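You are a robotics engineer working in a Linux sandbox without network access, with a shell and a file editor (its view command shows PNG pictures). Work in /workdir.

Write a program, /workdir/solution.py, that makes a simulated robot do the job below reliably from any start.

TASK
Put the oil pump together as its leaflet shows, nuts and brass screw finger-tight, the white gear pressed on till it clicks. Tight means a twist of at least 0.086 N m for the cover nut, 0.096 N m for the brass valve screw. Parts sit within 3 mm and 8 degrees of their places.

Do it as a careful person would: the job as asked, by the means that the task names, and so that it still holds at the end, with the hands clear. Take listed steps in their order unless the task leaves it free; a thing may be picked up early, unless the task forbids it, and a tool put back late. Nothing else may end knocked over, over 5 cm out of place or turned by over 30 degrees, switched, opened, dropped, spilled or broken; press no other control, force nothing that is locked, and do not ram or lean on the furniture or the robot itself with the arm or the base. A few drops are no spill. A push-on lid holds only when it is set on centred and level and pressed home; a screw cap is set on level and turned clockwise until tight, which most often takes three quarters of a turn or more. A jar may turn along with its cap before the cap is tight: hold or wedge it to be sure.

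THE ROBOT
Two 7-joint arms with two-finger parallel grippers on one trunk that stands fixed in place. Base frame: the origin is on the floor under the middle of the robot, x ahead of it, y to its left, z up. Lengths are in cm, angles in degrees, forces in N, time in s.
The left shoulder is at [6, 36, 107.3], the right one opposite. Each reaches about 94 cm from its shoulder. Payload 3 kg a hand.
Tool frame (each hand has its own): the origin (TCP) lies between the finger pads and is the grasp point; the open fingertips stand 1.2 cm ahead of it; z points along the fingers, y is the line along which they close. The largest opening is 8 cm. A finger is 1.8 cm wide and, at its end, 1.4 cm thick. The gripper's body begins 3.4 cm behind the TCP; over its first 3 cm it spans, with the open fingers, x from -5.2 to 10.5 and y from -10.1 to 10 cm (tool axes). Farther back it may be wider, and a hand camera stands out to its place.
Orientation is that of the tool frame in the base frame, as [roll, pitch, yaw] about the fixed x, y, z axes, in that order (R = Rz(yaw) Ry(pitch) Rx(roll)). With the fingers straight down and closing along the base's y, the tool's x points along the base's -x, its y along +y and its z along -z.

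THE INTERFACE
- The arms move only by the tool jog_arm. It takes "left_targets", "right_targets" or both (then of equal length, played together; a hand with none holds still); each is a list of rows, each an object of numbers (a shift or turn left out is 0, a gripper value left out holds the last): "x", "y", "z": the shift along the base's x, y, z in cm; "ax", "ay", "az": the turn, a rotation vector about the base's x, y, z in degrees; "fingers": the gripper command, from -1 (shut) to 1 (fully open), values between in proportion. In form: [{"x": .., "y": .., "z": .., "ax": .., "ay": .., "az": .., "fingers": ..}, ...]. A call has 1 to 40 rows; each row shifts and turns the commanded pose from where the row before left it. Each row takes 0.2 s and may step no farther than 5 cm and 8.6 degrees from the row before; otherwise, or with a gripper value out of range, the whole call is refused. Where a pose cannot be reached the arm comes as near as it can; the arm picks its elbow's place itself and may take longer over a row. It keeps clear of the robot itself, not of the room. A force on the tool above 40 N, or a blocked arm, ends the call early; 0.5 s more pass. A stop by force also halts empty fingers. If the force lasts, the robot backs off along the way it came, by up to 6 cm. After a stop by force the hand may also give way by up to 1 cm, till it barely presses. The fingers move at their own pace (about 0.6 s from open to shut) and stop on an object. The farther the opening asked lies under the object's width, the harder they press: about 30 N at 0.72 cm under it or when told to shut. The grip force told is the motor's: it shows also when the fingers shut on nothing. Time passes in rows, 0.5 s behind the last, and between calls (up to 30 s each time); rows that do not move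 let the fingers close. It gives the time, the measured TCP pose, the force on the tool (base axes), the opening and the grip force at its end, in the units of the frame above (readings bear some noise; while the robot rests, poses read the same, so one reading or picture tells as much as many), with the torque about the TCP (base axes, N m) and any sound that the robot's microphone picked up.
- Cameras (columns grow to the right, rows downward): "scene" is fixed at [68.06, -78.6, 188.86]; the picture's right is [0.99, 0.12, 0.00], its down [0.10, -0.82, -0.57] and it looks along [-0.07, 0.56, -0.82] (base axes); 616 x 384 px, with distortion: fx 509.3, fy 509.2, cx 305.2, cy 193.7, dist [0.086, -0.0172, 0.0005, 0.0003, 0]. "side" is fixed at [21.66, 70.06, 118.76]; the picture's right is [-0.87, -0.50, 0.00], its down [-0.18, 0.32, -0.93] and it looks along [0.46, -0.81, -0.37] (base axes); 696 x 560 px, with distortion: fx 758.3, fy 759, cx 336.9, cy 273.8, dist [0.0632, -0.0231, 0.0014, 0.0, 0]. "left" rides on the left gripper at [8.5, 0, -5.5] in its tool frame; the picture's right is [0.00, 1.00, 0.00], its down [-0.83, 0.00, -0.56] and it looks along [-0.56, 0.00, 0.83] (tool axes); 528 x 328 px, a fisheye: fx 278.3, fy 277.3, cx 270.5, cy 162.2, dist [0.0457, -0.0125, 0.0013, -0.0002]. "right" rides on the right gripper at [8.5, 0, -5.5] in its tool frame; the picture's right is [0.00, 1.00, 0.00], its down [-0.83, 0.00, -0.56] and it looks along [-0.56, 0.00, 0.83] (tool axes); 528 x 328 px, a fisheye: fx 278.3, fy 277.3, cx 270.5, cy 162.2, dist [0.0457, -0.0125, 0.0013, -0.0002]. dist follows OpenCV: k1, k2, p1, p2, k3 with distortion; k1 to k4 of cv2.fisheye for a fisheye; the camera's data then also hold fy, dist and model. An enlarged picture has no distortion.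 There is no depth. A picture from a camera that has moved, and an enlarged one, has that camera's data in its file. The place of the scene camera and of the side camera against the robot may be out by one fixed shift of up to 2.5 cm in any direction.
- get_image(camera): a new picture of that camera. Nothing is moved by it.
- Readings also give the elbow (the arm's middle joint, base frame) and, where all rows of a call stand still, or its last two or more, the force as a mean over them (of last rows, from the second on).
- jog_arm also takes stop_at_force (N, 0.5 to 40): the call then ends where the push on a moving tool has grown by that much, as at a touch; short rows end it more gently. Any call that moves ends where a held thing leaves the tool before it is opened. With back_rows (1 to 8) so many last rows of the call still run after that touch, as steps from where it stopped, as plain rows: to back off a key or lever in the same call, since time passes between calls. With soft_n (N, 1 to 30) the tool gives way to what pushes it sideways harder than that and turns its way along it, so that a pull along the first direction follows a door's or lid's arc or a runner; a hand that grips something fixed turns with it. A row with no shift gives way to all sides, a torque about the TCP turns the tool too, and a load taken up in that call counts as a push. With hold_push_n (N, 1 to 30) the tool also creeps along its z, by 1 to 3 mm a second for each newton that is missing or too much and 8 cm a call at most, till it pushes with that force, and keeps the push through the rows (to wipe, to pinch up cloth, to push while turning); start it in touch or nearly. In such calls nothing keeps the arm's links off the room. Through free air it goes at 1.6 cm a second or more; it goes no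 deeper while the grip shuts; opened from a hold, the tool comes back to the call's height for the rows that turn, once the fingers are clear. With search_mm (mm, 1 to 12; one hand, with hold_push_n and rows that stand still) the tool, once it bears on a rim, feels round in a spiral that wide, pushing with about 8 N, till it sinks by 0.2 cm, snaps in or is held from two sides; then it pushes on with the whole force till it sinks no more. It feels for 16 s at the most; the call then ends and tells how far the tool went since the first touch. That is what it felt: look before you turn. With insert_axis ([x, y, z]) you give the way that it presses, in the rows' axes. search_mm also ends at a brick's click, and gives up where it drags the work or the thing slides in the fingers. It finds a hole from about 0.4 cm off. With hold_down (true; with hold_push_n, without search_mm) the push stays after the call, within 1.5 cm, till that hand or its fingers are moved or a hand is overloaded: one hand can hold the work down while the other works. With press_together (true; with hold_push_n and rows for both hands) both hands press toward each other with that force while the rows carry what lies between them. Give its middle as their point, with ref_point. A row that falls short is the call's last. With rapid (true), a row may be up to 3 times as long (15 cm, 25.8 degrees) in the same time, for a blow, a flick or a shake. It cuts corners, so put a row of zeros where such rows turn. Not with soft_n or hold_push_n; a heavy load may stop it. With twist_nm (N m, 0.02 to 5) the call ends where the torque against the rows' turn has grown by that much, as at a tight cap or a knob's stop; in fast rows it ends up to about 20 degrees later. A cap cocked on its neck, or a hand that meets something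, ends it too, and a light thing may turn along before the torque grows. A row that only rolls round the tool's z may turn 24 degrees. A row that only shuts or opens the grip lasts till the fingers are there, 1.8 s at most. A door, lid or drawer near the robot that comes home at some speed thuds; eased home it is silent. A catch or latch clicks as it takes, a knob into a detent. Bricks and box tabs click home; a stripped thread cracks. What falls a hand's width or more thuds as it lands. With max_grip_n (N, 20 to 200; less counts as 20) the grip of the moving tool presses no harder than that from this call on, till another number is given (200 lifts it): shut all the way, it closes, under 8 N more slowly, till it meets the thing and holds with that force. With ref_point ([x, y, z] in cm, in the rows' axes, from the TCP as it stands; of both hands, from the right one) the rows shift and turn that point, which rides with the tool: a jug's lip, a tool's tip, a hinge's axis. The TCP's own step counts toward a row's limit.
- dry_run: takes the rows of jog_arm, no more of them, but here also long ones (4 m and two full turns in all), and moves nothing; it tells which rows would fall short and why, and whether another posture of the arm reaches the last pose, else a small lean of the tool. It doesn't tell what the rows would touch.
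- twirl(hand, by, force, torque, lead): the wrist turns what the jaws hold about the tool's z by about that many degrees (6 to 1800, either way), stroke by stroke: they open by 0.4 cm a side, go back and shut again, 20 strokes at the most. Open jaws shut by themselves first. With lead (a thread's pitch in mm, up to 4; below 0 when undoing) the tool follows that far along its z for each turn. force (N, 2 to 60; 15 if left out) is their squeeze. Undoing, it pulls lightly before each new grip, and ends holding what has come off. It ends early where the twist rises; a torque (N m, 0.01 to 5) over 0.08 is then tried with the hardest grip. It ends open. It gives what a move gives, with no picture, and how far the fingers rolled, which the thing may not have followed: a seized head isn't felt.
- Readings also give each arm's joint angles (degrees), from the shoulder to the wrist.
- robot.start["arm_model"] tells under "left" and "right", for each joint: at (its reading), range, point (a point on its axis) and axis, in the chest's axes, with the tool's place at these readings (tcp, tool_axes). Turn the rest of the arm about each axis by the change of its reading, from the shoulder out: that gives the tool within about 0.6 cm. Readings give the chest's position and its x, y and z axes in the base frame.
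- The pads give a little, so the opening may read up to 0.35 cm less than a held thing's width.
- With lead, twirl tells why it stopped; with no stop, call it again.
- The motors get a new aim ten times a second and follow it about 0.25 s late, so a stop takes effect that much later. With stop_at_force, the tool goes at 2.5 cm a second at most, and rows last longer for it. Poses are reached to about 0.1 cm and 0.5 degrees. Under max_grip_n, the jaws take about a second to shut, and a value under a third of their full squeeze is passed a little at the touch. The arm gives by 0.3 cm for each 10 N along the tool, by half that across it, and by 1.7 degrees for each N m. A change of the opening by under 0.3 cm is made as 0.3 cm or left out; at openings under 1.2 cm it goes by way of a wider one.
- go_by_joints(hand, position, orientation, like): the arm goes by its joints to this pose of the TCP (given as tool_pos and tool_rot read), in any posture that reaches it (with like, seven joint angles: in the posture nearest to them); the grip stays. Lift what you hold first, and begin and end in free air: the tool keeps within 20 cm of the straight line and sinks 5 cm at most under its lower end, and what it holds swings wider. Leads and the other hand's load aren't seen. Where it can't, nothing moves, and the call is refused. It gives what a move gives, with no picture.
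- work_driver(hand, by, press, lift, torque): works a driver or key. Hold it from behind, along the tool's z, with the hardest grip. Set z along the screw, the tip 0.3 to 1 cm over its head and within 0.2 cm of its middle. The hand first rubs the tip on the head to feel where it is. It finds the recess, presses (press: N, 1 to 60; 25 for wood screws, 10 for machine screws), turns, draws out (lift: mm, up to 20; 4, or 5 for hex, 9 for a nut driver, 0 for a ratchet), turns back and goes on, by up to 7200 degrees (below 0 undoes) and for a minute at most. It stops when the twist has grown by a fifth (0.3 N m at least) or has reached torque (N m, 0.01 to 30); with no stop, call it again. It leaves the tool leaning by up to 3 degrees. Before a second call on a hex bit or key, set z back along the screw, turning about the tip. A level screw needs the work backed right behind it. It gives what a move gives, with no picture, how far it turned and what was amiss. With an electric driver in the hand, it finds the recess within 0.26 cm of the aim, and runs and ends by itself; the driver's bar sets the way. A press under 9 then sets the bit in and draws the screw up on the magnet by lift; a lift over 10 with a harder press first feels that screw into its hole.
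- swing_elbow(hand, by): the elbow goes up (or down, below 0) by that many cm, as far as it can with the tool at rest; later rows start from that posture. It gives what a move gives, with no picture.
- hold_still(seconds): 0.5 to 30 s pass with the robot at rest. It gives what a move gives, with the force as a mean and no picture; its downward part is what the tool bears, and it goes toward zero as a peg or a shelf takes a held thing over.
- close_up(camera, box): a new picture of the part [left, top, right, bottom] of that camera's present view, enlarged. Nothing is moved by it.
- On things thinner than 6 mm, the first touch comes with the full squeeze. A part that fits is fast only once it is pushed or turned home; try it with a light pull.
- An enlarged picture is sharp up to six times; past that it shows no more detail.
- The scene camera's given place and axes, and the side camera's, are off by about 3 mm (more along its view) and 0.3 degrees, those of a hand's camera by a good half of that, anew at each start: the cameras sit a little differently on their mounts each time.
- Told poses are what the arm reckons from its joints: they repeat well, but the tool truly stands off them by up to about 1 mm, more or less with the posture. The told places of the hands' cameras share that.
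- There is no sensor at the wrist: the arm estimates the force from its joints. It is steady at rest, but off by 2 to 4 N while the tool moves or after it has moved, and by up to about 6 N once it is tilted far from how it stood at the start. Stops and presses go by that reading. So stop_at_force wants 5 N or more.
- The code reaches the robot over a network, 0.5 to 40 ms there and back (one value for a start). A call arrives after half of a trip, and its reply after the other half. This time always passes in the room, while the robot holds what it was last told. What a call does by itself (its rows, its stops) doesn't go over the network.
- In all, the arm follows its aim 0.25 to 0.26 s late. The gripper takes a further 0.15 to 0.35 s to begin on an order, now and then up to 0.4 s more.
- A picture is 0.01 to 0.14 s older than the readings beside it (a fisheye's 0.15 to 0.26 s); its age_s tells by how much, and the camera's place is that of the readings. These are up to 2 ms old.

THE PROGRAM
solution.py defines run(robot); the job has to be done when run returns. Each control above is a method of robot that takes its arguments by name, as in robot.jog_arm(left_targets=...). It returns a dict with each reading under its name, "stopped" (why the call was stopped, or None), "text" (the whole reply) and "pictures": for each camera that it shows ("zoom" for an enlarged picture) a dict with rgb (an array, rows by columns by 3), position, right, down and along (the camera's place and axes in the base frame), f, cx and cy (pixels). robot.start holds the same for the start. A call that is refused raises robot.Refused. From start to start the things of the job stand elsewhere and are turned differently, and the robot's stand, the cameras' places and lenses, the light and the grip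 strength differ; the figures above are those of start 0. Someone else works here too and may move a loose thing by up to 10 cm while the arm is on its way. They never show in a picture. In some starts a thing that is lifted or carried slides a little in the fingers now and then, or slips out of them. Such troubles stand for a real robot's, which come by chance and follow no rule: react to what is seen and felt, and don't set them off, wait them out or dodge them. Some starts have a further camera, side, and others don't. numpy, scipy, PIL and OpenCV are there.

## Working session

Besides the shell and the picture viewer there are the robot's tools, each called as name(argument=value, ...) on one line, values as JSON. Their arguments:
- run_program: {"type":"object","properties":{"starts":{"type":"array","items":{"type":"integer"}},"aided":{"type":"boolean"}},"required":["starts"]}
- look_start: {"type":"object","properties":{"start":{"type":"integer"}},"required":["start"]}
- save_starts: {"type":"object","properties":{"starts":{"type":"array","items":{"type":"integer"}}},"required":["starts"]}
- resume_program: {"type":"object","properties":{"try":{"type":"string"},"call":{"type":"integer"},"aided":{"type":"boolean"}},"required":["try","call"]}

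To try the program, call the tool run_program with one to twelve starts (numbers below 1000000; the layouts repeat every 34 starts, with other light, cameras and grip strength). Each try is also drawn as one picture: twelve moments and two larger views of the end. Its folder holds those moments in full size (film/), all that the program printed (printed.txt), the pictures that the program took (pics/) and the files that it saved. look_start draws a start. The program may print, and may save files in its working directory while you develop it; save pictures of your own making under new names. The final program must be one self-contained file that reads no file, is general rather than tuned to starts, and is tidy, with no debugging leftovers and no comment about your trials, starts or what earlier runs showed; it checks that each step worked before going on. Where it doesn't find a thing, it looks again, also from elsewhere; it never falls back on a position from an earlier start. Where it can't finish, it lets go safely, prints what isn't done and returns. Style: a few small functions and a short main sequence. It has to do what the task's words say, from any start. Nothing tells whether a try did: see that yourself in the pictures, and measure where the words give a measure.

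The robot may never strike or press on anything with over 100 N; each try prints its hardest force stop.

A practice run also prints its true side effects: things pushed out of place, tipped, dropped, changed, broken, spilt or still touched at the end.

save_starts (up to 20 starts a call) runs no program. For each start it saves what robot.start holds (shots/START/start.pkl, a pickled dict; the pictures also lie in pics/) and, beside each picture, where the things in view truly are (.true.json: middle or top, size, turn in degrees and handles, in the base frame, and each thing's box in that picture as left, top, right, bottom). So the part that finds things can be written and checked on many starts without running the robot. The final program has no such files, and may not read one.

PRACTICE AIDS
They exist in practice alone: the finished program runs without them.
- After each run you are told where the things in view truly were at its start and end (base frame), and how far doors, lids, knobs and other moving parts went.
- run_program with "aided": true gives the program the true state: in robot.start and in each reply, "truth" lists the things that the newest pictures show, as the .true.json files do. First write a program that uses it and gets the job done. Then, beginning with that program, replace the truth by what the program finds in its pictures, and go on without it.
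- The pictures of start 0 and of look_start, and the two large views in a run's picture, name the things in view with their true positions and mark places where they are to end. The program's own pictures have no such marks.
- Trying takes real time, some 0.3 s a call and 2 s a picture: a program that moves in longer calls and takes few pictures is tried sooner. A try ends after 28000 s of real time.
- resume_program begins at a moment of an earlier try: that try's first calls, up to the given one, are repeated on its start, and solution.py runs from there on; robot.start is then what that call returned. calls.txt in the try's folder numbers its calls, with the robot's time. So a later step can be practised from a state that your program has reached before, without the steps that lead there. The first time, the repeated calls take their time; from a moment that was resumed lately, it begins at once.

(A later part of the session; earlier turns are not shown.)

```bash
cd /workdir && cat src/e_bench.py src/f_plan.py
```

```text
# ---------------------------------------------------------------- what is where on the bench

FLAT = (.5, .5, .03, .2, .2, 8)
LYING = (.3, .3, .03, 3, 3, 3)
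LOOSE = (.3, .3, .3, 12, 12, 12)


def best_fit(shape, poses, view, slack, coarse):
    fits = [refine(shape, T, [view], slack, coarse) for T in poses]
    return max(((agreement(shape, T, view), T) for T in fits), key=lambda fit: fit[0])


def lay(shape, T, view, level):
    """Shifts the shape along the line of sight till its lowest point is at that level."""
    middle, low = carry(T, shape.middle), carry(T, shape.rims[:, :3])[:, 2].min()
    return pose(view.point(view.pixels(middle), middle[2] + level - low) - middle) @ T


def attitudes(part, tipped):
    """The ways that the part may be turned: standing, or else tipped in any direction."""
    if not tipped:
        return [spin(a) for a in range(0, part.period or 1, 6)]
    return [spin(toward) @ pose(turn=(0, down, 0)) @ spin(a) for down in range(15, 91 if part.two_way else 181, 15)
            for toward in np.linspace(0, 360, int(22 * np.sin(np.radians(down))) + 1, endpoint=False)
            for a in range(0, part.period or 1, 15)]


class Bench:
    def __init__(self):
        self.parts, self.fixtures = leaflet(), []
        self.mat = self.body = self.easel = None

    def locate(self, view):
        """Finds the green mat, the pump's body on it and the leaflet behind it; tells whether all are in sight."""
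        points = lattice(np.arange(35, 105, .25), np.arange(-70, 70, .25), MAT)[:, :, 0]
        r, g, b = np.moveaxis(cv2.blur(view.sample(view.rgb, points), (3, 3)) + 1., 2, 0)
        green = cv2.morphologyEx(np.uint8((g > 1.2 * r) & (g > 1.1 * b)), cv2.MORPH_OPEN, np.ones((3, 3)))
        _, labels, stats, _ = cv2.connectedComponentsWithStats(green)
        stats[0, cv2.CC_STAT_AREA] = 0
        region = points[labels == stats[:, cv2.CC_STAT_AREA].argmax()]
        middle, _, angle = cv2.minAreaRect(np.float32(region[:, :2]))
        slack = (1, 1, *FLAT[2:])
        mat_seen, mat = best_fit(PAD, [pose((*middle, MAT), (0, 0, wrap(angle, 90)))], view, slack, .6)
        covered = PAD.contains(carry(inv(mat), points.reshape(-1, 3)), .1).reshape(green.shape) & (green == 0)
        widest = points.reshape(-1, 3)[cv2.distanceTransform(np.uint8(covered), cv2.DIST_L2, 3).argmax()]
        guesses = search(BODY, [pose(widest) @ spin(a) for a in range(0, 360, 6)], view, 4, .3)
        body_seen, body = best_fit(BODY, guesses[:3], view, slack, .4)
        guesses = [mat @ pose((11, y, TABLE - MAT), (0, 0, a)) for y in range(-12, 13, 4) for a in (-4, 0, 4)]
        easel_seen, easel = best_fit(PRINT, search(PRINT, guesses, view, 2.5, .3)[:3], view, slack, .4)
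        found = min(mat_seen, body_seen, easel_seen) > .3
        if found:
            self.mat, self.body, self.easel = mat, body, easel
        return found

    def place(self, part):
        return self.body @ part.pose if part.fitted else part.pose

    def things(self, *left_out):
        """The shapes and poses of all that is known; the mat, the leaflet and the body come first."""
        return [(PAD, self.mat), (EASEL, self.easel), (BODY, self.body)] + self.fixtures + [
            (p.shape, self.place(p)) for p in self.parts if p.pose is not None and p not in left_out]

    def spots(self, view, near, span):
        """The places between two y where the picture shows something that is not known yet, the clearest first."""
        points = carry(self.mat, lattice(np.arange(-12.4, 28, .2), np.arange(-48, 48, .2), .05)[:, :, 0])
        bare = np.uint8(view.sees(points.reshape(-1, 3)).reshape(points.shape[:2]))
        strength = view.sample(view.corners(.35 * view.scale(near)), points) * cv2.erode(bare, np.ones((9, 9)))
        peak = (strength == cv2.dilate(strength, np.ones((15, 15)))) & (strength > .2)
        peak &= (points[..., 1] > span[0]) & (points[..., 1] < span[1])
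        spots = []
        for point in points[peak][np.argsort(-strength[peak])]:
            if all(np.linalg.norm(point - other) > 2.5 for other in spots):
                spots.append(point)
        return spots[:16]

    def possible(self, part, T):
        """Whether the part could be there: on the table or the mat, and not inside anything."""
        middle, points = carry(T, part.shape.middle), carry(T, part.shape.rims[::3, :3])
        inside = [shape.contains(carry(inv(C), .9 * points + .1 * middle), -.25 if shape is PAD else 0).mean()
                  for shape, C in self.things(part) if shape not in (EASEL, HOLDER)]
        over_mat = PAD.contains(carry(inv(self.mat), [middle]) * (1, 1, 0), .3)[0]
        return max(inside) < .03 and (over_mat or points[:, 2].min() < MAT - .5)

    def match(self, part, view, spot, tipped):
        """How well the part fits what the picture shows near the spot, and in which pose."""
        shape, blur = part.shape, .06 + .02 * part.shape.size
        view.covers[1:] = self.things(part)
        poses = [lay(shape, pose(spot) @ R @ pose(-shape.middle), view, MAT) for R in attitudes(part, tipped)]
        guesses = search(shape, poses, view, 1.5 + .45 * shape.size, blur, view.covers[3:])
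        fits = [(0, None)]
        for T, level in product(guesses[:10 if tipped else 2], (TABLE, MAT)):
            for slack in (LOOSE, LOOSE, LYING) if tipped else (FLAT,):
                T = refine(shape, lay(shape, T, view, level), [view], slack, 1.5 * blur if slack != LYING else .05)
                score = agreement(shape, T, view)
                if score < .2:
                    break
            shown = view.sees(view.edges(shape, T, whole=True)[0]).mean()
            if shown > .45 and view.tint(shape, T) == part.tint and self.possible(part, T):
                fits.append((score - .1 * (1 - shown), T))
        return max(fits, key=lambda fit: fit[0])

    def candidates(self, part, pictures, tipped):
        """The part's fits to close pictures of spots, each with its score and picture, the best first."""
        fits = []
        for view, spot in pictures:
            view.covers[1:] = self.things(part)
            if view.sees(spot[None])[0] and all(fit[0] < .65 for fit in fits):
                fits.append((*self.match(part, view, spot, tipped), view))
        return sorted((fit for fit in fits if fit[0] > .33), key=lambda fit: -fit[0])


# ---------------------------------------------------------------- choosing grasps that leave room for the hand

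PLAY = .7    # how much wider than a part the fingers open
PALM = np.array([(x, y, z) for x, z in ((-2, -3.4), (0, -3.4), (2, -3.4), (-2.2, -7), (2.2, -7), (-3, -14), (3, -14))
                 for y in np.linspace(-10, 10, 14)] +
                [(x, y, z) for x, z in ((-5.2, -7.7), (-5.2, -4.2), (-3.5, -4.2)) for y in (-1.6, 0, 1.6)] +
                [(x, y, z) for x, z in ((6.9, -6.2), (8.2, -4.4), (9.4, -5.3), (10.5, -6.3)) for y in (-1.2, 0, 1.2)] +
                [(4, 0, -8.6), (5.5, 0, -7.8)] + [(*4.8 * ray, z) for ray in RAYS[::30] for z in range(-12, -30, -4)])
OFFSETS = 0, -.35, .35, -.65, .65    # of the part from the middle of the pads


def finger_points(width):
    """Points on the fingers, from where they hold that width to where they have let it go."""
    layers = (TIP, .66, 1.4), (.65, .88, 1.44), (-.6, .88, 1.44), (-1.6, .9, 2.1), (-2.6, 1, 2.7)
    return np.array([(x, side * y, z) for z, half, thick in layers for x in np.linspace(-half, half, 4)
                     for y in np.linspace(width / 2, (width + PLAY) / 2 + thick, 4) for side in (1, -1)])


class Relief:
    """How high things stand at each place on the bench, in cells of a millimetre."""

    def __init__(self, things):
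        self.origin = things[0][1][:2, 3] - (40, 70)
        heights = np.full((800, 1400), TABLE, np.float32)
        blocks = [carry(T, np.concatenate([np.c_[p.outline, np.full(360, z)] for z in (p.z0, p.z1)]))
                  for shape, T in things for p in shape.prisms if not p.hole]
        for block in sorted(blocks, key=lambda block: block[:, 2].max()):
            cv2.fillConvexPoly(heights, cv2.convexHull(np.stack(self.cells(block)[::-1], 1)), block[:, 2].max())
        self.heights = {0: heights}
        self.room = cv2.distanceTransform(np.uint8(np.abs(heights - MAT) < .3), cv2.DIST_L2, 3) / 10

    def cells(self, points):
        return tuple(np.int32((points[..., k] - self.origin[k]) * 10 + .5).clip(0, n - 1)
                     for k, n in enumerate((800, 1400)))

    def gap(self, points, mm):
        """How far the lowest of each set of points is above all that stands within so many millimetres."""
        if mm not in self.heights:
            kernel = cv2.getStructuringElement(cv2.MORPH_ELLIPSE, (2 * mm + 1, 2 * mm + 1))
            self.heights[mm] = cv2.dilate(self.heights[0], kernel)
        return (points[..., 2] - self.heights[mm][self.cells(points)]).min(-1)


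def grip(hold, yaw, lean, offset=0, roll=0):
    """The tool's pose in the frame of a standing part, with the lowest edge of the fingertips at the hold."""
    height = hold + .66 * abs(np.sin(np.radians(lean))) + 2 * abs(np.sin(np.radians(roll)))
    return tool_at((0, 0, height), yaw, lean) @ pose(turn=(roll, 0, 0)) @ pose((offset, 0, -TIP))


def grasps(part):
    """Groups of tool poses in the part's frame, each with its width between the fingers and a cost for each pose."""
    across, _, along = np.ptp(part.shape.box, axis=0)
    kinds = [(hold, width, part.flats or 10, 2 * rank) for rank, (hold, width) in enumerate(part.holds)]
    for hold, width, every, cost in kinds + [(part.holds[0][0], 1.2 * part.holds[0][1], 10, 7)] * bool(part.flats):
        ways = np.array(list(product(range(part.flats // 2, 360, every), range(-40, 41, 5), OFFSETS)))
        yield np.array([grip(hold, *way) for way in ways]), width, cost + 14 * ways[:, 2] ** 2
    if tilt(part.pose) > 35:
        level = np.degrees(np.arctan2(part.pose[2, 1], part.pose[2, 0]))
        ways = np.array(list(product((0, 180), (0, -12, 12), range(-180, 180, 5), (.15, .4, .7), OFFSETS)))
        yield (np.array([tool_at((0, 0, part.waist), level + side + roll, lean) @ pose((offset, 0, deep - TIP))
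                         for side, roll, lean, deep, offset in ways]), across, 7 + np.abs(ways) @ (0, .2, 0, -4, 5))
        yield np.array([pose(part.shape.middle) @ spin(a) @ pose(turn=(90, 0, 0)) @ pose((0, 0, -.7))
                        for a in range(0, 360, 10)]), along, np.full(36, 8.)


@dataclass
class Plan:
    cost: float = np.inf
    hand: Hand = None
    grasp: np.ndarray = None   # the tool's pose in the part's frame
    width: float = 0
    goal: np.ndarray = None    # the part's pose: at its seat in the body's frame, or set down on the mat
    direct: bool = False       # the goal is the seat


class Planner:
    """Weighs ways to handle one part. With whim, it strays from the best ones, so that a new try differs."""

    def __init__(self, bench, part, hands, whim=0):
        self.bench, self.part, self.hands, self.whim = bench, part, hands, whim
        self.relief, self.margin = Relief(bench.things(part)), 7

    def effort(self, tools, width):
        """For each hand, the cost of each of these poses; infinite where it has no room or can't reach."""
        fingers, gap = carry(tools, finger_points(width)), self.relief.gap
        cost = tilt(tools @ DOWN) / 10 + np.abs(heading(tools @ DOWN)) / 60 + 3 * (gap(fingers, 4) < .1)
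        cost[(gap(fingers, 1) < .1) | (gap(carry(tools, PALM), self.margin) < self.margin / 18)] = np.inf
        spare = np.array([hand.spare(tools) for hand in self.hands])
        return cost + np.where(spare > self.margin / 10, 8 / (1 + spare.clip(0)), np.inf) + self.whim * np.random.rand(*spare.shape)

    def seats(self, tools, width):
        """The ways to put the part in: the grasps that they suit, the part's poses, and the costs."""
        part = self.part
        for angle in range(0, 360, 10) if part.key is None else range(part.key, part.key + 360, part.period):
            seat = pose(part.seat) @ spin(angle)
            entered = self.bench.body @ raised(seat, part.entered - part.seat[2])
            costs = [self.effort(entered @ spin(-turn) @ tools, width) for turn in ((0, 30) if part.pitch else (0,))]
            yield np.arange(len(tools)), np.tile(seat, (len(tools), 1, 1)), np.max(costs, 0)

    def free_places(self):
        """The two places on each half of the mat where the part has the most room."""
        places = []
        for side, rows in product((1, -1), ((10, 13, 16), (19, 22, 25))):
            points = carry(self.bench.mat, lattice((-6, -4, -2, 0), np.array(rows) * side, 0).reshape(-1, 3))
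            room = self.relief.room[self.relief.cells(points)]
            if room.max() > self.part.shape.size / 2 + 1:
                places.append(points[room.argmax()])
        return places

    def rests(self, tools, width):
        """The ways to set the part down: upright if it can be, else lying with its top toward the robot."""
        shape = self.part.shape
        for place, yaw, lean in product(self.free_places(), range(-135, 136, 45), range(-45, 36, 10)):
            poses = tool_at((0, 0, 0), yaw, lean) @ inv(tools)
            off = np.minimum(tilt(poses), 180 - tilt(poses)) if self.part.two_way else tilt(poses)
            which = np.flatnonzero((off < 21) | (np.abs(off - 90) < 16))
            if len(which):
                poses, off = poses[which], off[which]
                poses[:, :3, 3] += place - carry(poses, [shape.middle])[:, 0]
                poses[:, 2, 3] += MAT - carry(poses, shape.rims[::4, :3])[..., 2].min(1)
                lying = 40 + np.abs(off - 90) / 5 + 10 * poses[:, 0, 2]
                yield which, poses, self.effort(poses @ tools[which], width) + np.where(off < 21, off / 4, lying)

    def cheapest(self, groups, direct):
        best = Plan()
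        for tools, width, costs in groups:
            hopeful = costs.min(0) < best.cost
            tools, costs = tools[hopeful], costs[:, hopeful]
            for which, goals, more in (self.seats if direct else self.rests)(tools, width) if len(tools) else ():
                total = costs[:, which] + more
                h, k = np.unravel_index(total.argmin(), total.shape)
                if total[h, k] < best.cost:
                    best = Plan(total[h, k], self.hands[h], tools[which[k]], width, goals[k], direct)
        return best

    def fetch(self):
        """A grasp that takes the part to its seat or, failing that, to a better place on the mat."""
        for self.margin in (7, 3):
            groups = []
            for tools, width, costs in grasps(self.part):
                costs = costs + self.effort(self.part.pose @ tools, width)
                usable = np.isfinite(costs).any(0)
                if usable.any() and width + PLAY < 8:
                    groups.append((tools[usable], width, costs[:, usable]))
            for direct in (True, False):
                plan = self.cheapest(groups, direct)
                if plan.hand:
                    return plan
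        raise Trouble(f'there is no way to take the {self.part.name}')

    def strokes(self):
        """A hand, its grasp (at yaw 0) and the yaws between which it can turn a nut or screw."""
        yaws, best = np.arange(165, -166, -5), (np.inf,)
        turns = pose(carry(self.bench.body, self.part.seat)) @ np.array([spin(yaw) for yaw in yaws])
        for (rank, (hold, width)), lean, roll in product(enumerate(self.part.holds), range(-10, 46, 5), range(-9, 10, 3)):
            grasp = grip(hold, 0, lean, 0, roll)
            costs = self.effort(turns @ grasp, width) + rank + abs(roll)
            for span in (60, 120):
                worst = np.lib.stride_tricks.sliding_window_view(costs, span // 5 + 1, 1).max(2) + 300 / span
                h, k = np.unravel_index(worst.argmin(), worst.shape)
                if worst[h, k] < best[0]:
                    best = worst[h, k], self.hands[h], grasp, yaws[k], yaws[k] - span
        if len(best) == 1:
            raise Trouble(f'there is no room to turn the {self.part.name}')
        return best[1:]
```

```bash
cd /workdir && cat src/g_job.py src/t_dev.py; cat lib.py m.py lay.py e14.py e17.py
```

```text
# ---------------------------------------------------------------- moving about the bench and looking for the parts

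class Scout:
    """Moves one hand at a time over the bench and keeps track of what is there."""

    def __init__(self, robot):
        self.hands = [Hand(robot, side) for side in ('left', 'right')]
        self.hand, self.bench = self.hands[1], Bench()
        self.load = self.held = None    # the part in the hand, and its pose in the tool's frame
        self.tries = 0
        for hand in self.hands:
            hand.fingers(8)
            hand.move(hand.home, step=4.5)
            hand.calibrate()

    def planner(self, part):
        return Planner(self.bench, part, self.hands, whim=self.tries)

    def use(self, hand):
        if hand is not self.hand:
            self.travel(self.hand.home)
            self.hand = hand

    def travel(self, goal):
        """Goes up, across and down, no higher than it takes to clear everything."""
        hand = self.hand
        path = np.array([hand.pose] + glide(hand.pose, goal, 2))
        if self.bench.mat is not None:
            points = [PALM, finger_points(hand.width)]
            if self.load:
                points.append(carry(self.held, self.load.shape.rims[::5, :3]))
            gaps = Relief(self.bench.things(self.load)).gap(carry(path, np.concatenate(points)), 12)
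            z = np.maximum(path[:, 2, 3], maximum_filter1d(path[:, 2, 3] + 1.2 - gaps, 3))
            path[:, 2, 3] = np.minimum(np.maximum.accumulate(z), np.maximum.accumulate(z[::-1])[::-1])
        if apart(path[0], hand.pose) > .1:
            hand.go(path[0], step=1.5)
        hand.go(*path[1:])
        hand.settle(goal)

    def look(self, point, radius, *left_out):
        return self.hand.look(point, radius, self.bench.things(self.load, *left_out))

    def overview(self):
        for y in (-6, 10, -22, 2):
            self.travel(viewpoint((40, y, 113), 0, 8))
            load = [(self.load.shape, self.hand.pose @ self.held)] if self.load else []
            if self.bench.locate(self.hand.look((72, y, MAT), 45, load)):
                return
        raise Trouble('the mat, the pump body or the leaflet is not in sight')

    def survey(self):
        """Looks over the whole bench, each time from other places, and takes close pictures of what stands out."""
        bench, pictures = self.bench, []
        self.overview()
        for part in bench.parts:
            if not part.fitted:
                part.pose = None
        back, aside = ((0, 0), (4, 5), (-5, -5), (8, -3))[self.tries % 4]
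        for y in (-30, -10, 10, 30):
            tool, middle = viewpoint(carry(bench.mat, (back - 10, aside + y, 25))), carry(bench.mat, (2, y, 0))
            hand = max(self.hands, key=lambda hand: hand.spare(tool))
            self.use(hand)
            hand.fingers(8)
            self.travel(pose((min(hand.spare(tool) - 2, 0) * 1.3, 0, 0)) @ tool)
            if y == -10:
                self.find_body(self.look(bench.body[:3, 3], 10), coarse=.5)
            span = middle[1] + np.array((-30 if y == -30 else -12, 30 if y == 30 else 12))
            for spot in bench.spots(self.look(middle, 17 + 2 * self.tries), middle, span):
                pictures.append((self.look(spot, 6), spot))
        self.identify(pictures)

    def identify(self, pictures):
        """Finds the loose parts. The plain plunger resembles a piece of almost anything, so it comes last."""
        loose = sorted((part for part in self.bench.parts if not part.fitted), key=lambda part: -part.shape.size)
        for plain, tipped, part in product((False, True), (False, True), loose):
            if part.pose is None and (part.shape is PLUNGER) == plain:
                fits = self.bench.candidates(part, pictures, tipped)
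                if tipped:
                    fits += self.bench.candidates(part, pictures, False)[:1]
                    fits = [self.second_look(part, *fit[1:]) for fit in sorted(fits, key=lambda fit: -fit[0])[:3]
                            if fit[0] > fits[0][0] - .2]
                for score, T, view in sorted(fits, key=lambda fit: fit[0]):
                    if score > (.36 if tipped else .55):
                        part.pose, part.view = T, view
                if part.shape is SHAFT and part.pose is not None and not self.bench.fixtures:
                    self.bench.fixtures.append((HOLDER, part.pose))

    def second_look(self, part, T, first):
        """Checks a doubtful fit from close by and from another side."""
        middle = carry(T, part.shape.middle)
        tools = np.array([tool_at(middle + (0, 0, up), yaw, lean)
                          for yaw, lean, up in product(range(-90, 91, 15), (-10, 0, 10, 20), (7, 12))])
        alike = unit(carry(tools, CAMERA[:3, 3:].T)[:, 0] - middle) @ unit(first.eye - middle)
        costs = self.planner(part).effort(tools, 7) + 20 * np.abs(alike - .88) + (tools[:, 2, 3] - middle[2]) / 2
        h, k = np.unravel_index(costs.argmin(), costs.shape)
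        if np.isinf(costs[h, k]):
            return 0, T, first
        self.use(self.hands[h])
        self.travel(tools[k])
        view = self.look(middle, 2 + part.shape.size / 2, part)
        T = refine(part.shape, T, [first, view], LOOSE, .2)
        return min(agreement(part.shape, T, v) for v in (first, view)), T, view

    def inspect(self, part):
        """Finds the part again from where the hand is now; tells whether it lies as was thought."""
        old, shape = part.pose, part.shape
        spot = carry(old, shape.middle)
        view = self.look(spot, 2.5 + shape.size / 2, part)
        score, T = self.bench.match(part, view, spot, False)
        if score > .5 and tilt(old) < 5:
            askew = wrap(heading(T) - heading(self.bench.mat), 90)
            if shape is SHAFT and abs(askew) < 12:    # its holder has it square to the mat; its mirror flats show little
                T = T @ spin(-askew)
            turned = heading(T) - heading(old)
            T = T @ spin(wrap(turned, part.period or 1e-6) - turned)
        elif part.view and tilt(old) >= 5:
            T = refine(shape, old, [part.view, view], LOOSE, .2)
            score = agreement(shape, T, view) + .15
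        if score < .5:
            score, T = self.bench.match(part, view, spot, True)
        part.pose, part.view = T if score > .45 else None, view
        if part.pose is None:
            raise Trouble(f'the {part.name} is not where it was')
        return apart(old, T) < .8

    def find_body(self, view, earlier=(), coarse=.2):
        """Fits the body to a picture; with an earlier one from elsewhere, also in its height."""
        for v in (view, *earlier):
            v.covers = [cover for cover in v.covers if cover[0] is not BODY]
        body = refine(BODY, self.bench.body, [view, *earlier], (.5, .5, .15 if earlier else .01, .2, .2, 3), coarse)
        if agreement(BODY, body, view) < .35:
            raise Trouble('the pump body is not where it was')
        self.bench.body = body


# ---------------------------------------------------------------- handling the parts

class Fitter(Scout):
    def take(self, part):
        """Picks the part up, and gives the plan that the grasp was chosen for."""
        for _ in range(4):
            plan = self.planner(part).fetch()
            self.use(plan.hand)
            self.hand.fingers(plan.width + PLAY)
            self.travel(raised(part.pose @ plan.grasp, 4))
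            if self.inspect(part):
                self.grasp(part, plan)
                return plan
        raise Trouble(f'the {part.name} does not stay where it is')

    def grasp(self, part, plan):
        hand, shape = self.hand, part.shape
        hand.settle(raised(part.pose @ plan.grasp, 4))
        hand.go(part.pose @ plan.grasp, step=.4, stop_at_force=8)
        view = self.look(carry(part.pose, shape.middle), 1.5 + shape.size / 2, part)
        rocking = .3 if tilt(part.pose) < 5 else 3
        T = refine(shape, part.pose, [part.view, view], (.2, .2, .15, rocking, rocking, 3))
        if agreement(shape, T, view) < .3:
            raise Trouble(f'the {part.name} is not between the fingers')
        hand.settle(T @ plan.grasp)
        hand.fingers(0, max_grip_n=part.grip)
        if not .68 * plan.width < hand.width < plan.width + .25:
            raise Trouble(f'the fingers did not close on the {part.name} as they should')
        self.load, self.held, part.view = part, inv(hand.pose) @ T, None

    def let_go(self):
        """Opens the fingers a little and rises clear."""
        self.hand.fingers(self.hand.width + PLAY)
        self.load = None
        self.hand.go(raised(self.hand.pose, 3), step=1)

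    def lower(self, depth):
        """Goes straight down, and on after a touch while that gets it further. Gives how far it falls short."""
        hand = self.hand
        goal = raised(hand.pose, -depth)
        for _ in range(4):
            before = hand.pose[2, 3]
            if hand.move(goal, step=.12, stop_at_force=6) or before - hand.pose[2, 3] < .06:
                break
        return hand.pose[2, 3] - goal[2, 3]

    def set_down(self, goal):
        part, hand = self.load, self.hand
        self.travel(raised(goal, 1.5) @ inv(self.held))
        self.lower(1.5)
        T = hand.pose @ self.held
        self.let_go()
        upright = np.abs(T[2, 2]) > .7
        part.pose = pose((*carry(T, part.shape.middle)[:2], MAT), (0, 0, heading(T))) if upright else T

    def watch(self, earlier=()):
        """Sees how the part sits in the hand, and where the body is below it."""
        part, hand = self.load, self.hand
        point = (carry(self.bench.body, (*part.seat[:2], part.mouth)) + hand.pose[:3, 3]) / 2
        view = self.look(point, 5.5)
        T = refine(part.shape, hand.pose @ self.held, [view], (.15, .15, .01, 3, 1, 1), .15, view.camera)
        if agreement(part.shape, T, view) < .35:
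            raise Trouble(f'the {part.name} has slipped')
        self.held = inv(hand.pose) @ T
        view.covers.append((part.shape, T))
        self.find_body(view, earlier)
        return view

    def put_in(self, part, seat):
        """Lines the part up over its place by sight and lowers it in."""
        hand, bench = self.hand, self.bench

        def tool(height):
            return bench.body @ raised(seat, height - part.seat[2]) @ inv(self.held)

        self.travel(tool(part.mouth + 3))
        for aside in ((0, 0), (.1, 0), (-.1, 0)):
            hand.settle(tool(part.mouth + 3))
            above = [self.watch()]
            for _ in range(4):
                hand.settle(tool(part.mouth + .4))
                self.watch(above)
                if apart(hand.pose, tool(part.mouth + .4)) < .06:
                    break
            hand.settle(pose(carry(spin(heading(hand.pose @ DOWN)), (*aside, 0))) @ tool(part.mouth + .4))
            beyond = 0 if part.two_way else .3
            if self.lower(part.mouth + .4 - part.entered + beyond) - beyond < .2:
                part.pose, part.fitted = raised(seat, part.entered - part.seat[2]), True
                return
            hand.go(raised(hand.pose, 1), step=.5)
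        raise Trouble(f'the {part.name} does not go in')

    def press(self, part):
        """Pushes the part on till it clicks."""
        hand = self.hand
        for _ in range(14):
            if not hand.move(raised(hand.aim, -.15), free=False) or 'snap' in str(hand.reply.get('heard')):
                break
        hand.move(hand.pose, free=False)

    def turn(self, part, angle, width):
        """Turns the nut or screw clockwise along its thread. Tells whether it is so tight that it spreads the jaws."""
        hand, body = self.hand, self.bench.body
        for step in np.diff(np.r_[0:angle - 1:20, angle]):
            sunk = raised(part.pose, -min(part.pitch * step / 360, part.pose[2, 3] - part.seat[2])) @ spin(-step)
            hand.go(body @ sunk @ inv(body @ part.pose) @ hand.aim, free=False)
            part.pose = sunk
            if hand.width > width + .08:
                return True
        return False

    def measure(self, part, earlier=()):
        """Sees where the body is and how the part sits in it; tells how well the picture shows it."""
        bench = self.bench
        view = self.look(carry(bench.place(part), part.shape.middle), 5, part)
        covers, view.covers = view.covers, view.covers + [(part.shape, bench.place(part))]
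        self.find_body(view, earlier)
        view.covers = covers[:1] + bench.things(part)
        guesses = [bench.body @ raised(part.pose, z - part.pose[2, 3]) for z in (part.pose[2, 3], part.seat[2])]
        score, T = best_fit(part.shape, guesses, view, (.02, .02, .3, .3, .3, 8), .1)
        part.pose = raised(pose(part.seat), (inv(bench.body) @ T)[2, 3] - part.seat[2]) @ spin(heading(inv(bench.body) @ T))
        view.covers.append((part.shape, T))
        return score, view

    def tighten(self, part):
        """Turns the nut or screw on, stroke by stroke, till it is tight."""
        hand, grasp, first, last = self.planner(part).strokes()
        width = narrowest = part.holds[0][1]

        def start():
            T = self.bench.place(part)
            yaw = first + 4 - (first + 4 - heading(T) - 30) % 60
            return pose(T[:3, 3]) @ spin(yaw) @ grasp, yaw

        self.use(hand)
        hand.fingers(width + PLAY)
        self.travel(raised(start()[0], 4))
        above = self.measure(part)[1]
        hand.settle(raised(start()[0], 1.5))
        self.measure(part, [above])
        hand.settle(raised(start()[0], 1.5))
        hand.go(start()[0], step=.3, stop_at_force=8)
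        for stroke in range(1, 9 * 360 // (first - last)):
            tool, yaw = start()
            hand.settle(tool)
            hand.fingers(0, max_grip_n=part.grip)
            narrowest = min(narrowest, hand.width)
            if not width - .3 < hand.width < width * 1.16:
                raise Trouble(f'the fingers did not close on the {part.name} as they should')
            if self.turn(part, yaw - last, narrowest):
                return self.let_go()
            hand.fingers(width + PLAY)
            if stroke % (360 // (first - last)) == 0:
                self.measure(part)
        raise Trouble(f'the {part.name} does not get tight')

    def fit(self, part):
        """One try at a step of the leaflet."""
        while not part.fitted:
            if part.pose is None:
                self.survey()
            if part.pose is None:
                raise Trouble(f'the {part.name} is not in sight')
            plan = self.take(part)
            if not plan.direct:
                self.set_down(plan.goal)
                continue
            self.put_in(part, plan.goal)
            if part.shape is GEAR:
                self.press(part)
            if part.pitch:
                self.turn(part, 30, self.hand.width)
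            self.let_go()
        if part.pitch:
            self.tighten(part)
        score, _ = self.measure(part)


def run(robot):
    fitter = Fitter(robot)
    for part in fitter.bench.parts:
        fitter.fit(part)
    fitter.travel(fitter.hand.home)


import pickle, time, re, os, traceback, functools
np.set_printoptions(precision=3, suppress=True, linewidth=200)
LOG=open('log.txt','w',buffering=1); ST=dict(n=0,t=0,k=0,depth=0,last=None,t0=time.time())
RESUME=None
def log(*a): print('#%d t%.0f r%.0f'%(ST['n'],ST['t'],time.time()-ST['t0']),' '*ST['depth'],*a,file=LOG)
def P(T): return 'None' if T is None else '%s h%.1f t%.1f'%(T[:3,3].round(2),heading(T),tilt(T))
def PT(T): return '%s y%.0f l%.0f'%(T[:3,3].round(2),heading(T@DOWN),tilt(T@DOWN))
def keep(view,name,items=(),raw=True):
    im=view.rgb[:,:,::-1].copy()
    for (shape,T),col in zip(items,((0,0,255),(255,0,255),(0,255,255))*9):
        if T is None: continue
        cov=view.covers; view.covers=[c for c in cov if c[0] is not shape]
        for u in view.edges(shape,T)[1]: cv2.circle(im,tuple(np.rint(u*8).astype(int).tolist()),4,col,-1,cv2.LINE_AA,3)
        view.covers=cov
    ST['k']+=1; f='%04d_%d_%s'%(ST['n'],ST['k'],name.replace(' ','_'))
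    cv2.imwrite(f+'.jpg',im)
    pickle.dump(dict(png=cv2.imencode('.png',view.rgb)[1],f=view.f,cx=view.centre[0],cy=view.centre[1],camera=view.camera,poses=[T for s,T in items],tool=view.covers[0][1] if view.covers else None),open(f+'.pkl','wb'))
class Spy:
    def __init__(s,robot): s.r=robot; s.start=robot.start; s.Refused=robot.Refused
    def __getattr__(s,name):
        def call(**k):
            r=getattr(s.r,name)(**k); ST['n']+=1; ST['t']=r.get('t',ST['t'])
            extra=[l for l in r['text'].split('\n') if not re.match(r'(t|left_|right_|chest)[a-z_ ]*:',l) and l.strip() and 'joints allow' not in l]
            if name not in('close_up','get_image'):
                h='left' if 'left_targets' in k else 'right'
                line=' '.join(map(str,(name,h[0],len(k.get(h+'_targets',())),{a:b for a,b in k.items() if 'targets' not in a},r.get(h+'_tool_pos'),r.get(h+'_tool_rot'),'F',r.get(h+'_wrist_force'),'T',r.get(h+'_torque'),'w',r.get(h+'_gripper_width'),r.get(h+'_joint angles'),extra)))
                print('#%d t%.1f'%(ST['n'],ST['t']),line,file=CALLS)
                if extra: log('   !',name,r.get(h+'_tool_pos'),r.get(h+'_wrist_force'),extra)
            return r
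        return call
CALLS=open('moves.txt','w',buffering=1)
def trace(cls,name,after=None,before=None):
    f=getattr(cls,name)
    def g(self,*a,**k):
        pre=before(self,*a) if before else None
        ST['depth']+=1
        try: r=f(self,*a,**k)
        except Trouble as e:
            if not hasattr(e,'seen'):
                e.seen=1; log('TROUBLE in',name,e)
                if ST['last']: keep(ST['last'],'trouble')
            raise
        finally: ST['depth']-=1
        if after: after(self,r,pre,*a)
        return r
    setattr(cls,name,g)
def _last(self,r,pre,*a): ST['last']=r
trace(Hand,'look',_last)
def _ag(shape,T,v):
    cov=v.covers; v.covers=[c for c in cov if c[0] is not shape]; a=agreement(shape,T,v); v.covers=cov; return '%.2f'%a
trace(Hand,'calibrate',lambda s,r,p:log('mount',s.side,(s.mount@inv(CAMERA))[:3,3],turn_between(CAMERA,s.mount)))
trace(Scout,'survey',lambda s,r,p:[log('found',q.name,P(q.pose),q.pose is not None and (keep(q.view,'found',[(q.shape,q.pose)]) or _ag(q.shape,q.pose,q.view))) for q in s.bench.parts if not q.fitted],lambda s:log('survey'))
trace(Scout,'overview',lambda s,r,p:(log('overview',P(s.bench.mat),P(s.bench.body),P(s.bench.easel)),keep(ST['last'],'wide',[(PAD,s.bench.mat),(BODY,s.bench.body),(PRINT,s.bench.easel)])))
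trace(Scout,'second_look',lambda s,r,p,part,T,v:(log('second',part.name,P(T),'>',P(r[1]),'%.2f'%r[0]),keep(r[2],'second',[(part.shape,r[1])])))
trace(Scout,'inspect',lambda s,r,p,part:(log('inspect',part.name,P(part.pose),part.pose[:3,3]-p[:3,3],r,_ag(part.shape,part.pose,part.view)),keep(part.view,'inspect',[(part.shape,part.pose)])),lambda s,part:part.pose)
trace(Planner,'fetch',lambda s,r,p:log('plan %.1f'%r.cost,r.hand.side,'direct' if r.direct else 'STAGE t%.0f'%tilt(r.goal),'w%.1f'%r.width,PT(s.part.pose@r.grasp),'>',PT((s.bench.body@r.goal if r.direct else r.goal)@r.grasp),'margin',s.margin))
trace(Planner,'strokes',lambda s,r,p:log('strokes',r[0].side,PT(r[1]),r[2:]))
trace(Fitter,'grasp',lambda s,r,p,part,plan:(log('grasped w',s.hand.width,'two-view',(s.hand.pose@s.held)[:3,3]-p[:3,3],_ag(part.shape,s.hand.pose@s.held,ST['last'])),keep(ST['last'],'grasp',[(part.shape,s.hand.pose@s.held)])),lambda s,part,plan:part.pose)
trace(Fitter,'watch',lambda s,r,p,*a:(log('watch held',s.held[:3,3]-p[0][:3,3],turn_between(p[0],s.held).round(1),_ag(s.load.shape,s.hand.pose@s.held,r),'body',P(s.bench.body),s.bench.body[:3,3]-p[1][:3,3],_ag(BODY,s.bench.body,r)),keep(r,'watch',[(s.load.shape,s.hand.pose@s.held),(BODY,s.bench.body)])),lambda s,*a:(s.held,s.bench.body))
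trace(Fitter,'lower',lambda s,r,p,d:log('lower %.2f short %.2f'%(d,r),'foot',P(inv(s.bench.body)@s.hand.pose@s.held),s.hand.reply[s.hand.side+'_wrist_force']))
trace(Fitter,'press',lambda s,r,p,part:log('pressed',P(inv(s.bench.body)@s.hand.pose@s.held)))
trace(Fitter,'turn',lambda s,r,p,part,a,w:r and log('TIGHT',P(part.pose),w,s.hand.width,s.hand.reply[s.hand.side+'_torque']))
trace(Fitter,'measure',lambda s,r,p,part,*a:(log('measure',part.name,P(p[0]),'>',P(part.pose),'%.2f'%r[0],'body',s.bench.body[:3,3]-p[1][:3,3],'%.1f'%heading(s.bench.body)),keep(r[1],'measure',[(part.shape,s.bench.place(part)),(BODY,s.bench.body)])),lambda s,part,*a:(part.pose,s.bench.body))
def _snap(s,part):
    b=s.bench; log('==== step',b.parts.index(part),part.name,'tries',s.tries)
    pickle.dump(dict(n=ST['n'],mat=b.mat,body=b.body,easel=b.easel,fix=[T for _,T in b.fixtures],parts=[(q.pose,q.fitted,q.view and (dict(rgb=q.view.rgb,f=q.view.f,cx=q.view.centre[0],cy=q.view.centre[1]),q.view.camera) if q.pose is not None and tilt(q.pose)>4 else None) for q in b.parts],mounts=[h.mount for h in s.hands],hand=s.hands.index(s.hand),step=b.parts.index(part)),open('state_%d.pkl'%ST['n'],'wb'))
trace(Fitter,'fit',None,_snap)
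def _resume(s,robot):
    d=pickle.load(open(RESUME,'rb')); s.hands=[Hand(robot,x) for x in('left','right')]; s.hand=s.hands[d['hand']]; s.load=s.held=None; s.tries=0
    b=s.bench=Bench(); b.mat,b.body,b.easel=d['mat'],d['body'],d['easel']; b.fixtures=[(HOLDER,T) for T in d['fix']]
    for h,m in zip(s.hands,d['mounts']): h.mount=m
    for q,(T,f,v) in zip(b.parts,d['parts']): q.pose,q.fitted,q.view=T,f,v and View(*v)
    f=Fitter.fit; Fitter.fit=lambda s,part: f(s,part) if b.parts.index(part)>=d['step'] else None
_run=run
def run(robot):
    if RESUME: Scout.__init__=_resume; ST['n']=int(RESUME.split('_')[-1][:-4])
    try: _run(Spy(robot))
    except Exception: log(traceback.format_exc()); print(traceback.format_exc()[-700:])
    log('END')
import os; os.environ['OMP_NUM_THREADS']='1'; os.environ['OPENBLAS_NUM_THREADS']='1'
import pickle,glob,time,sys
for _p in os.environ.get('SRC','a_geom b_vision c_parts c2_list d_motion e_bench f_plan g_job').split(): exec(open(f'/workdir/src/{_p}.py').read())
np.set_printoptions(precision=3, suppress=True, linewidth=170)
from mont import mont
def load(f):
    d=pickle.load(open(f,'rb'))
    if 'png' in d: d['rgb']=cv2.imdecode(d['png'],1)
    v=View(d,d['camera']); v.d=d; return v
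def overlay(view,items,k=1,col=(0,0,255)):
    im=cv2.resize(view.rgb[:,:,::-1],None,fx=k,fy=k,interpolation=cv2.INTER_CUBIC)
    for shape,T in items:
        px=view.edges(shape,T)[1]
        for u in px: cv2.circle(im,tuple(np.rint(((u+.5)*k-.5)*8).astype(int).tolist()),5,col,-1,cv2.LINE_AA,3)
    return im
def P(T): return '%s yaw %.1f tilt %.1f'%(T[:3,3].round(2),heading(T),tilt(T))
def ortho(view,z,x0,x1,y0,y1,k):
    X,Y=np.meshgrid(np.arange(x1,x0,-1/k),np.arange(y1,y0,-1/k),indexing='ij')
    px=view.pixels(np.stack([X,Y,np.full_like(X,z)],-1)).astype(np.float32)
    return cv2.remap(view.rgb[:,:,::-1].copy(),px,None,cv2.INTER_CUBIC)
import sys,glob,os
from mont import *
cols,d=int(sys.argv[1]),sys.argv[2]
fs=[]
for p in sys.argv[3:]: fs+=sorted(glob.glob(f'runs/{d}/{p}*.jpg'))
ims=[]
for f in fs:
    i=cv2.imread(f); cv2.putText(i,f.split('/')[-1][:-4],(4,16),0,.55,(0,255,255),1); ims.append(i)
sz=int(os.environ.get('SZ',500))
mont(ims,cols,'v/a.png',(sz,sz))
import json,glob,numpy as np
L={}
for s in range(34):
    d={}
    for f in glob.glob(f'shots/{s}/pics/*.true.json'):
        j=json.load(open(f))
        for t in (j if isinstance(j,list) else j.get('things',j)):
            d[(t['name'],tuple(t['centre']))]=t
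    L[s]=list(d.values())
def centre(s):
    ts=L[s]
    sh=[t for t in ts if t['name']=='pump shaft']
    bo=[t for t in ts if t['name']=='oil pump body']
    return np.array(bo[0]['centre']) if bo else np.array(sh[0]['centre'])-(1.3,26.5,0)
if __name__=='__main__':
    import cv2
    col={'blue relief spring':(255,0,0),'brass valve screw':(0,140,255),'cover nut':(0,0,0),'inner rotor':(0,170,170),'outer rotor':(200,0,200),'pump cover':(130,130,130),'relief plunger':(200,170,0),'white drive gear':(0,0,255)}
    k=22; im=np.full((36*k,84*k,3),255,np.uint8)
    px=lambda x,y:(int((42-y)*k),int((18-x)*k))
    for s,ts in L.items():
        c=centre(s)
        for t in ts:
            if t['name'] in col:
                p=np.array(t['centre'])-c
                cv2.circle(im,px(*p[:2]),int(min(t['size'][:2])/2*k),col[t['name']],4 if t['tilt']>3 else 1,cv2.LINE_AA)
                u=px(*p[:2]); cv2.putText(im,str(s),(u[0]-8,u[1]+4),0,.4,col[t['name']],1,cv2.LINE_AA)
    cv2.rectangle(im,px(-5.6,-7.3),px(5.6,7.3),(0,0,0),2); cv2.rectangle(im,px(-13,-31),px(7,31),(0,150,0),2); cv2.rectangle(im,px(7.8,-21),px(27,21),(0,0,0),2)
    cv2.imwrite('v/lay.png',im)
    for s in L: print(s,centre(s)[:2],[(t['name'],(np.array(t['centre'])-centre(s))[:2].round(1).tolist(),t['centre'][2],t['tilt']) for t in L[s] if t['name'] in col and t['tilt']>2])
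from lib import *
import lay as LY
NAME={'shaft':'pump shaft','cover':'pump cover','drive gear':'white drive gear','relief spring':'blue relief spring','valve screw':'brass valve screw'}
OFF={'cover':-90,'cover nut':-30,'valve screw':-30,'shaft':90}
def hands():
    out=[]
    for side,sg in (('left',1),('right',-1)):
        h=Hand.__new__(Hand); h.side,h.sign=side,sg; out.append(h)
    return out
def desc(h,T):
    return '%s y%.0f l%.0f s%.1f'%(h.side[0],heading(T@DOWN),tilt(T@DOWN),h.spare(T))
def bench(s):
    c=LY.centre(s); b=Bench()
    b.body=pose((c[0],c[1]+.8,MAT)); b.mat=pose((c[0]-3.2,c[1],MAT)); b.easel=pose((c[0]+7.8,c[1],TABLE))
    ts=list(LY.L[s]); b.fixtures=[(HOLDER,pose((c[0]+1.3,c[1]+26.5,MAT)))]
    for p in b.parts:
        t=[t for t in ts if t['name']==NAME.get(p.name,p.name)]
        if not t: continue
        t=t[0]; ts.remove(t)
        if t['tilt']<3: p.pose=pose((*t['centre'][:2],t['foot_top_z'][0]),(0,0,t['yaw']+OFF.get(p.name,0)))
        else:
            try:
                out,_=pickle.load(open(f'/tmp/cand{s}.pkl','rb'))
                Ts=[T for k,i,r,T in out if k<10 and b.parts[k].name==p.name]
                p.pose=min(Ts,key=lambda T:np.linalg.norm(carry(T,p.shape.middle)-t['centre'])+abs(tilt(T)-t['tilt'])/20)
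            except Exception as e: pass
    return b
if __name__=='__main__':
  H=hands()
  for s in map(int,sys.argv[1:]):
    b=bench(s); t0=time.time(); out=[]
    for p in b.parts:
        o=p.name[-6:]+':'
        try:
            for k in range(3):
                if p.pose is None: o+=' ?'; break
                pl=Planner(b,p,H).fetch()
                goal=b.body@raised(pl.goal,p.entered-p.seat[2]) if pl.direct else pl.goal
                if not pl.direct or pl.cost>9: o+=' %.1f[%s > %s]'%(pl.cost,desc(pl.hand,p.pose@pl.grasp),desc(pl.hand,goal@pl.grasp))
                if pl.direct: break
                o+=' STAGE t%.0f'%tilt(goal)
                p.pose=pose((*goal[:2,3],MAT),(0,0,heading(goal))) if abs(goal[2,2])>.7 else goal
        except Trouble as e: o+=' !!! '+str(e)
        p.pose=pose(p.seat); p.fitted=True
        if p.pitch:
            try:
                h,g,a,z=Planner(b,p,H).strokes()
                if tilt(g@DOWN)>26: o+=' strokes %s %d..%d l%.0f roll %.0f'%(h.side[0],a,z,tilt(g@DOWN),np.degrees(np.arcsin(g[2,1])))
            except Trouble as e: o+=' !!! '+str(e)
        if not o.endswith(':'): out.append(o)
    print(s,b.body[:2,3],'%.0fs'%(time.time()-t0),*out,sep=' | ',flush=True)
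from lib import *
def state(f):
    d=pickle.load(open(f,'rb')); b=Bench(); b.mat,b.body,b.easel=d['mat'],d['body'],d['easel']; b.fixtures=[(HOLDER,T) for T in d['fix']]
    for q,(T,f,v) in zip(b.parts,d['parts']): q.pose,q.fitted=T,f
    return b
if __name__=='__main__':
    b=state('runs/019_start4/state_242.pkl'); p=b.parts[3]
    v=load('runs/019_start4/0254_32_trouble.pkl'); v.covers=[(jaws(3.1),v.d['tool'])]+b.things(p)
    spot=carry(p.pose,p.shape.middle)
    print(b.match(p,v,spot,False))
    T=refine(p.shape,p.pose,[v],FLAT,.2); print(P(T),agreement(p.shape,T,v),v.tint(p.shape,T),b.possible(p,T))
    poses = [lay(p.shape, pose(spot) @ R @ pose(-p.shape.middle), v, MAT) for R in attitudes(p, False)]
    for T in search(p.shape, poses, v, 1.5 + .45 * p.shape.size, .24, v.covers[3:])[:4]: print(P(T))
```

```bash
cd /workdir && ls runs | tail -8 && cat runs/020_start4/log.txt | cut -c1-230 | tail -50; tail -5 runs/020_start4/moves.txt | cut -c1-400; ls start0/pics
```

```text
017_start30
017_start31
017_start32
017_start4
017_start7
018_start4
019_start4
020_start4
#1192 t1527 r909   measure drive gear [0.   0.   6.33] h10.0 t0.0 > [0.   0.   6.05] h9.4 t0.0 0.75 body [ 0.021 -0.002 -0.008] -1.1
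#1192 t1527 r909  ==== step 7 relief plunger tries 0
#1192 t1527 r911   plan 5.8 left direct w1.2 [66.99 19.57 77.45] y-1 l10 > [ 70.52 -14.03  78.82] y-51 l10 margin 7
#1204 t1551 r917   inspect relief plunger [67.13 19.57 75.25] h-0.7 t0.1 [-0.055 -0.001  0.043] True 0.76
#1215 t1565 r921   grasped w 1.12 two-view [ 0.041  0.004 -0.054] 0.63
#1220 t1573 r925   watch held [-0.026 -0.045 -0.02 ] [ 0.2 -0.5 -0. ] 0.63 body [70.67 -9.22 75.18] h-0.9 t0.0 [-0.061 -0.05  -0.006] 0.71
#1225 t1578 r928   watch held [-0.001  0.003 -0.003] [-0.1 -0.1  0. ] 0.65 body [70.74 -9.26 75.12] h-1.3 t0.2 [ 0.068 -0.039 -0.064] 0.69
#1230 t1583 r931   watch held [ 0.002  0.001 -0.001] [-0.1  0.   0. ] 0.65 body [70.73 -9.28 75.12] h-1.3 t0.3 [-0.009 -0.019  0.001] 0.73
#1235 t1588 r933   watch held [ 0.004 -0.003  0.   ] [ 0.  0. -0.] 0.65 body [70.73 -9.28 75.12] h-1.3 t0.3 [-0.001  0.001  0.003] 0.72
#1240 t1592 r936   watch held [-0.     0.003 -0.002] [-0.  -0.1  0. ] 0.65 body [70.74 -9.28 75.12] h-1.4 t0.3 [ 0.011  0.005 -0.004] 0.71
#1245 t1600 r939       ! jog_arm [70.58, -14.08, 83.03] [-0.2, 0.8, 1.4] ["stopped in row 9 (left hand): the force on the tool changed by as much as was asked; the commanded pose now lies on the row's line, as far along as the too
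#1246 t1601 r940       ! jog_arm [70.56, -14.11, 82.94] [1.1, -0.4, 1.9] ["stopped in row 5 (left hand): the force on the tool changed by as much as was asked; the commanded pose now lies on the row's line, as far along as the too
#1247 t1603 r941   lower 1.20 short 0.05 foot [-0.01 -4.94  5.09] h-50.1 t0.3 [-0.2, -2.1, 2.1]
#1250 t1606 r943   measure relief plunger [ 0.   -5.    5.05] h-50.0 t0.0 > [ 0.   -5.    5.09] h-50.6 t0.0 0.13 body [-0.03  0.02  0.  ] -1.2
#1250 t1606 r943  ==== step 8 relief spring tries 0
#1250 t1606 r944   plan 4.5 left STAGE t0 w1.2 [77.9  15.23 76.55] y0 l5 > [65.2   9.04 77.75] y0 l5 margin 7
#1257 t1617 r949   inspect relief spring [78.27 15.25 74.11] h-178.7 t13.7 [0.27  0.01  0.118] False 0.51
#1257 t1617 r950   plan 4.8 left STAGE t0 w1.2 [77.77 15.29 76.62] y1 l9 > [65.4   9.04 77.75] y0 l5 margin 7
#1264 t1626 r953   inspect relief spring [78.47 15.24 73.71] h-179.2 t10.2 [ 0.194 -0.004 -0.399] True 0.54
#1269 t1634 r955       ! jog_arm [78.09, 15.31, 76.51] [0.8, 0.4, 2.3] ["stopped in row 13 (left hand): the force on the tool changed by as much as was asked; the commanded pose now lies on the row's line, as far along as the tool
#1269 t1634 r955    TROUBLE in grasp the left hand was stopped: stopped in row 13 (left hand): the force on the tool changed by as much as was asked; the commanded pose now lies on the row's line, as far along as the tool got
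#1269 t1634 r955  Traceback (most recent call last):
  File "solution.py", line 1213, in run
    try: _run(Spy(robot))
         ~~~~^^^^^^^^^^^^
  File "solution.py", line 1133, in run
    fitter.fit(part)
    ~~~~~~~~~~^^^^^^
  File "solution.py", line 1209, in <lambda>
    f=Fitter.fit; Fitter.fit=lambda s,part: f(s,part) if b.parts.index(part)>=d['step'] else None
                                            ~^^^^^^^^
  File "solution.py", line 1173, in g
    try: r=f(self,*a,**k)
           ~^^^^^^^^^^^^^
  File "solution.py", line 1115, in fit
    plan = self.take(part)
  File "solution.py", line 963, in take
    self.grasp(part, plan)
    ~~~~~~~~~~^^^^^^^^^^^^
  File "solution.py", line 1173, in g
    try: r=f(self,*a,**k)
           ~^^^^^^^^^^^^^
  File "solution.py", line 970, in grasp
    hand.go(part.pose @ plan.grasp, step=.4, stop_at_force=8)
    ~~~~~~~^^^^^^^^^^^^^^^^^^^^^^^^^^^^^^^^^^^^^^^^^^^^^^^^^^
  File "solution.py", line 503, in go
    raise Trouble(f'the {self.side} hand was stopped: {self.reply["stopped"]}')
<run_path>.Trouble: the left hand was stopped: stopped in row 13 (left hand): the force on the tool changed by as much as was asked; the commanded pose now lies on the row's line, as far along as the tool got

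#1269 t1634 r955  END
#1265 t1627.9 jog_arm l 3 {} [78.11, 15.24, 80.24] [-179.7, 5.3, -179.2] F [0.2, 1.2, 0.7] T [-0.13, -0.02, 0.2] w 1.82 [17.1, 53.4, -1.1, 78.4, -0.6, 43.1, 17.7] []
#1266 t1629.0 jog_arm l 3 {} [78.16, 15.3, 80.29] [-179.4, 4.9, -179.2] F [0.6, 0.2, 1.0] T [0.02, 0.08, 0.1] w 1.82 [16.8, 53.5, -0.8, 78.0, -0.3, 43.6, 17.3] []
#1267 t1630.1 jog_arm l 3 {} [78.13, 15.21, 80.21] [-179.4, 4.9, -179.2] F [1.2, 0.5, 0.6] T [-0.04, 0.16, 0.14] w 1.82 [16.9, 53.6, -0.8, 78.0, -0.4, 43.5, 17.4] []
#1268 t1631.3 jog_arm l 3 {} [78.14, 15.3, 80.31] [-179.3, 5.4, -179.2] F [1.3, 0.4, -0.5] T [-0.03, 0.25, 0.13] w 1.82 [16.8, 53.3, -0.9, 78.6, -0.4, 42.7, 17.4] []
#1269 t1634.4 jog_arm l 13 {'stop_at_force': 8} [78.09, 15.31, 76.51] [-179.4, 5.4, -179.2] F [0.8, 0.4, 2.3] T [0.06, 0.17, 0.19] w 1.82 [16.8, 57.6, -0.9, 76.9, -0.4, 40.2, 17.5] ["stopped in row 13 (left hand): the force on the tool changed by as much as was asked; the commanded pose now lies on the row's line, as far along as the tool got"]
000_left.json
000_left.png
000_right.json
000_right.png
000_scene.json
000_scene.png
000_side.json
000_side.png
```

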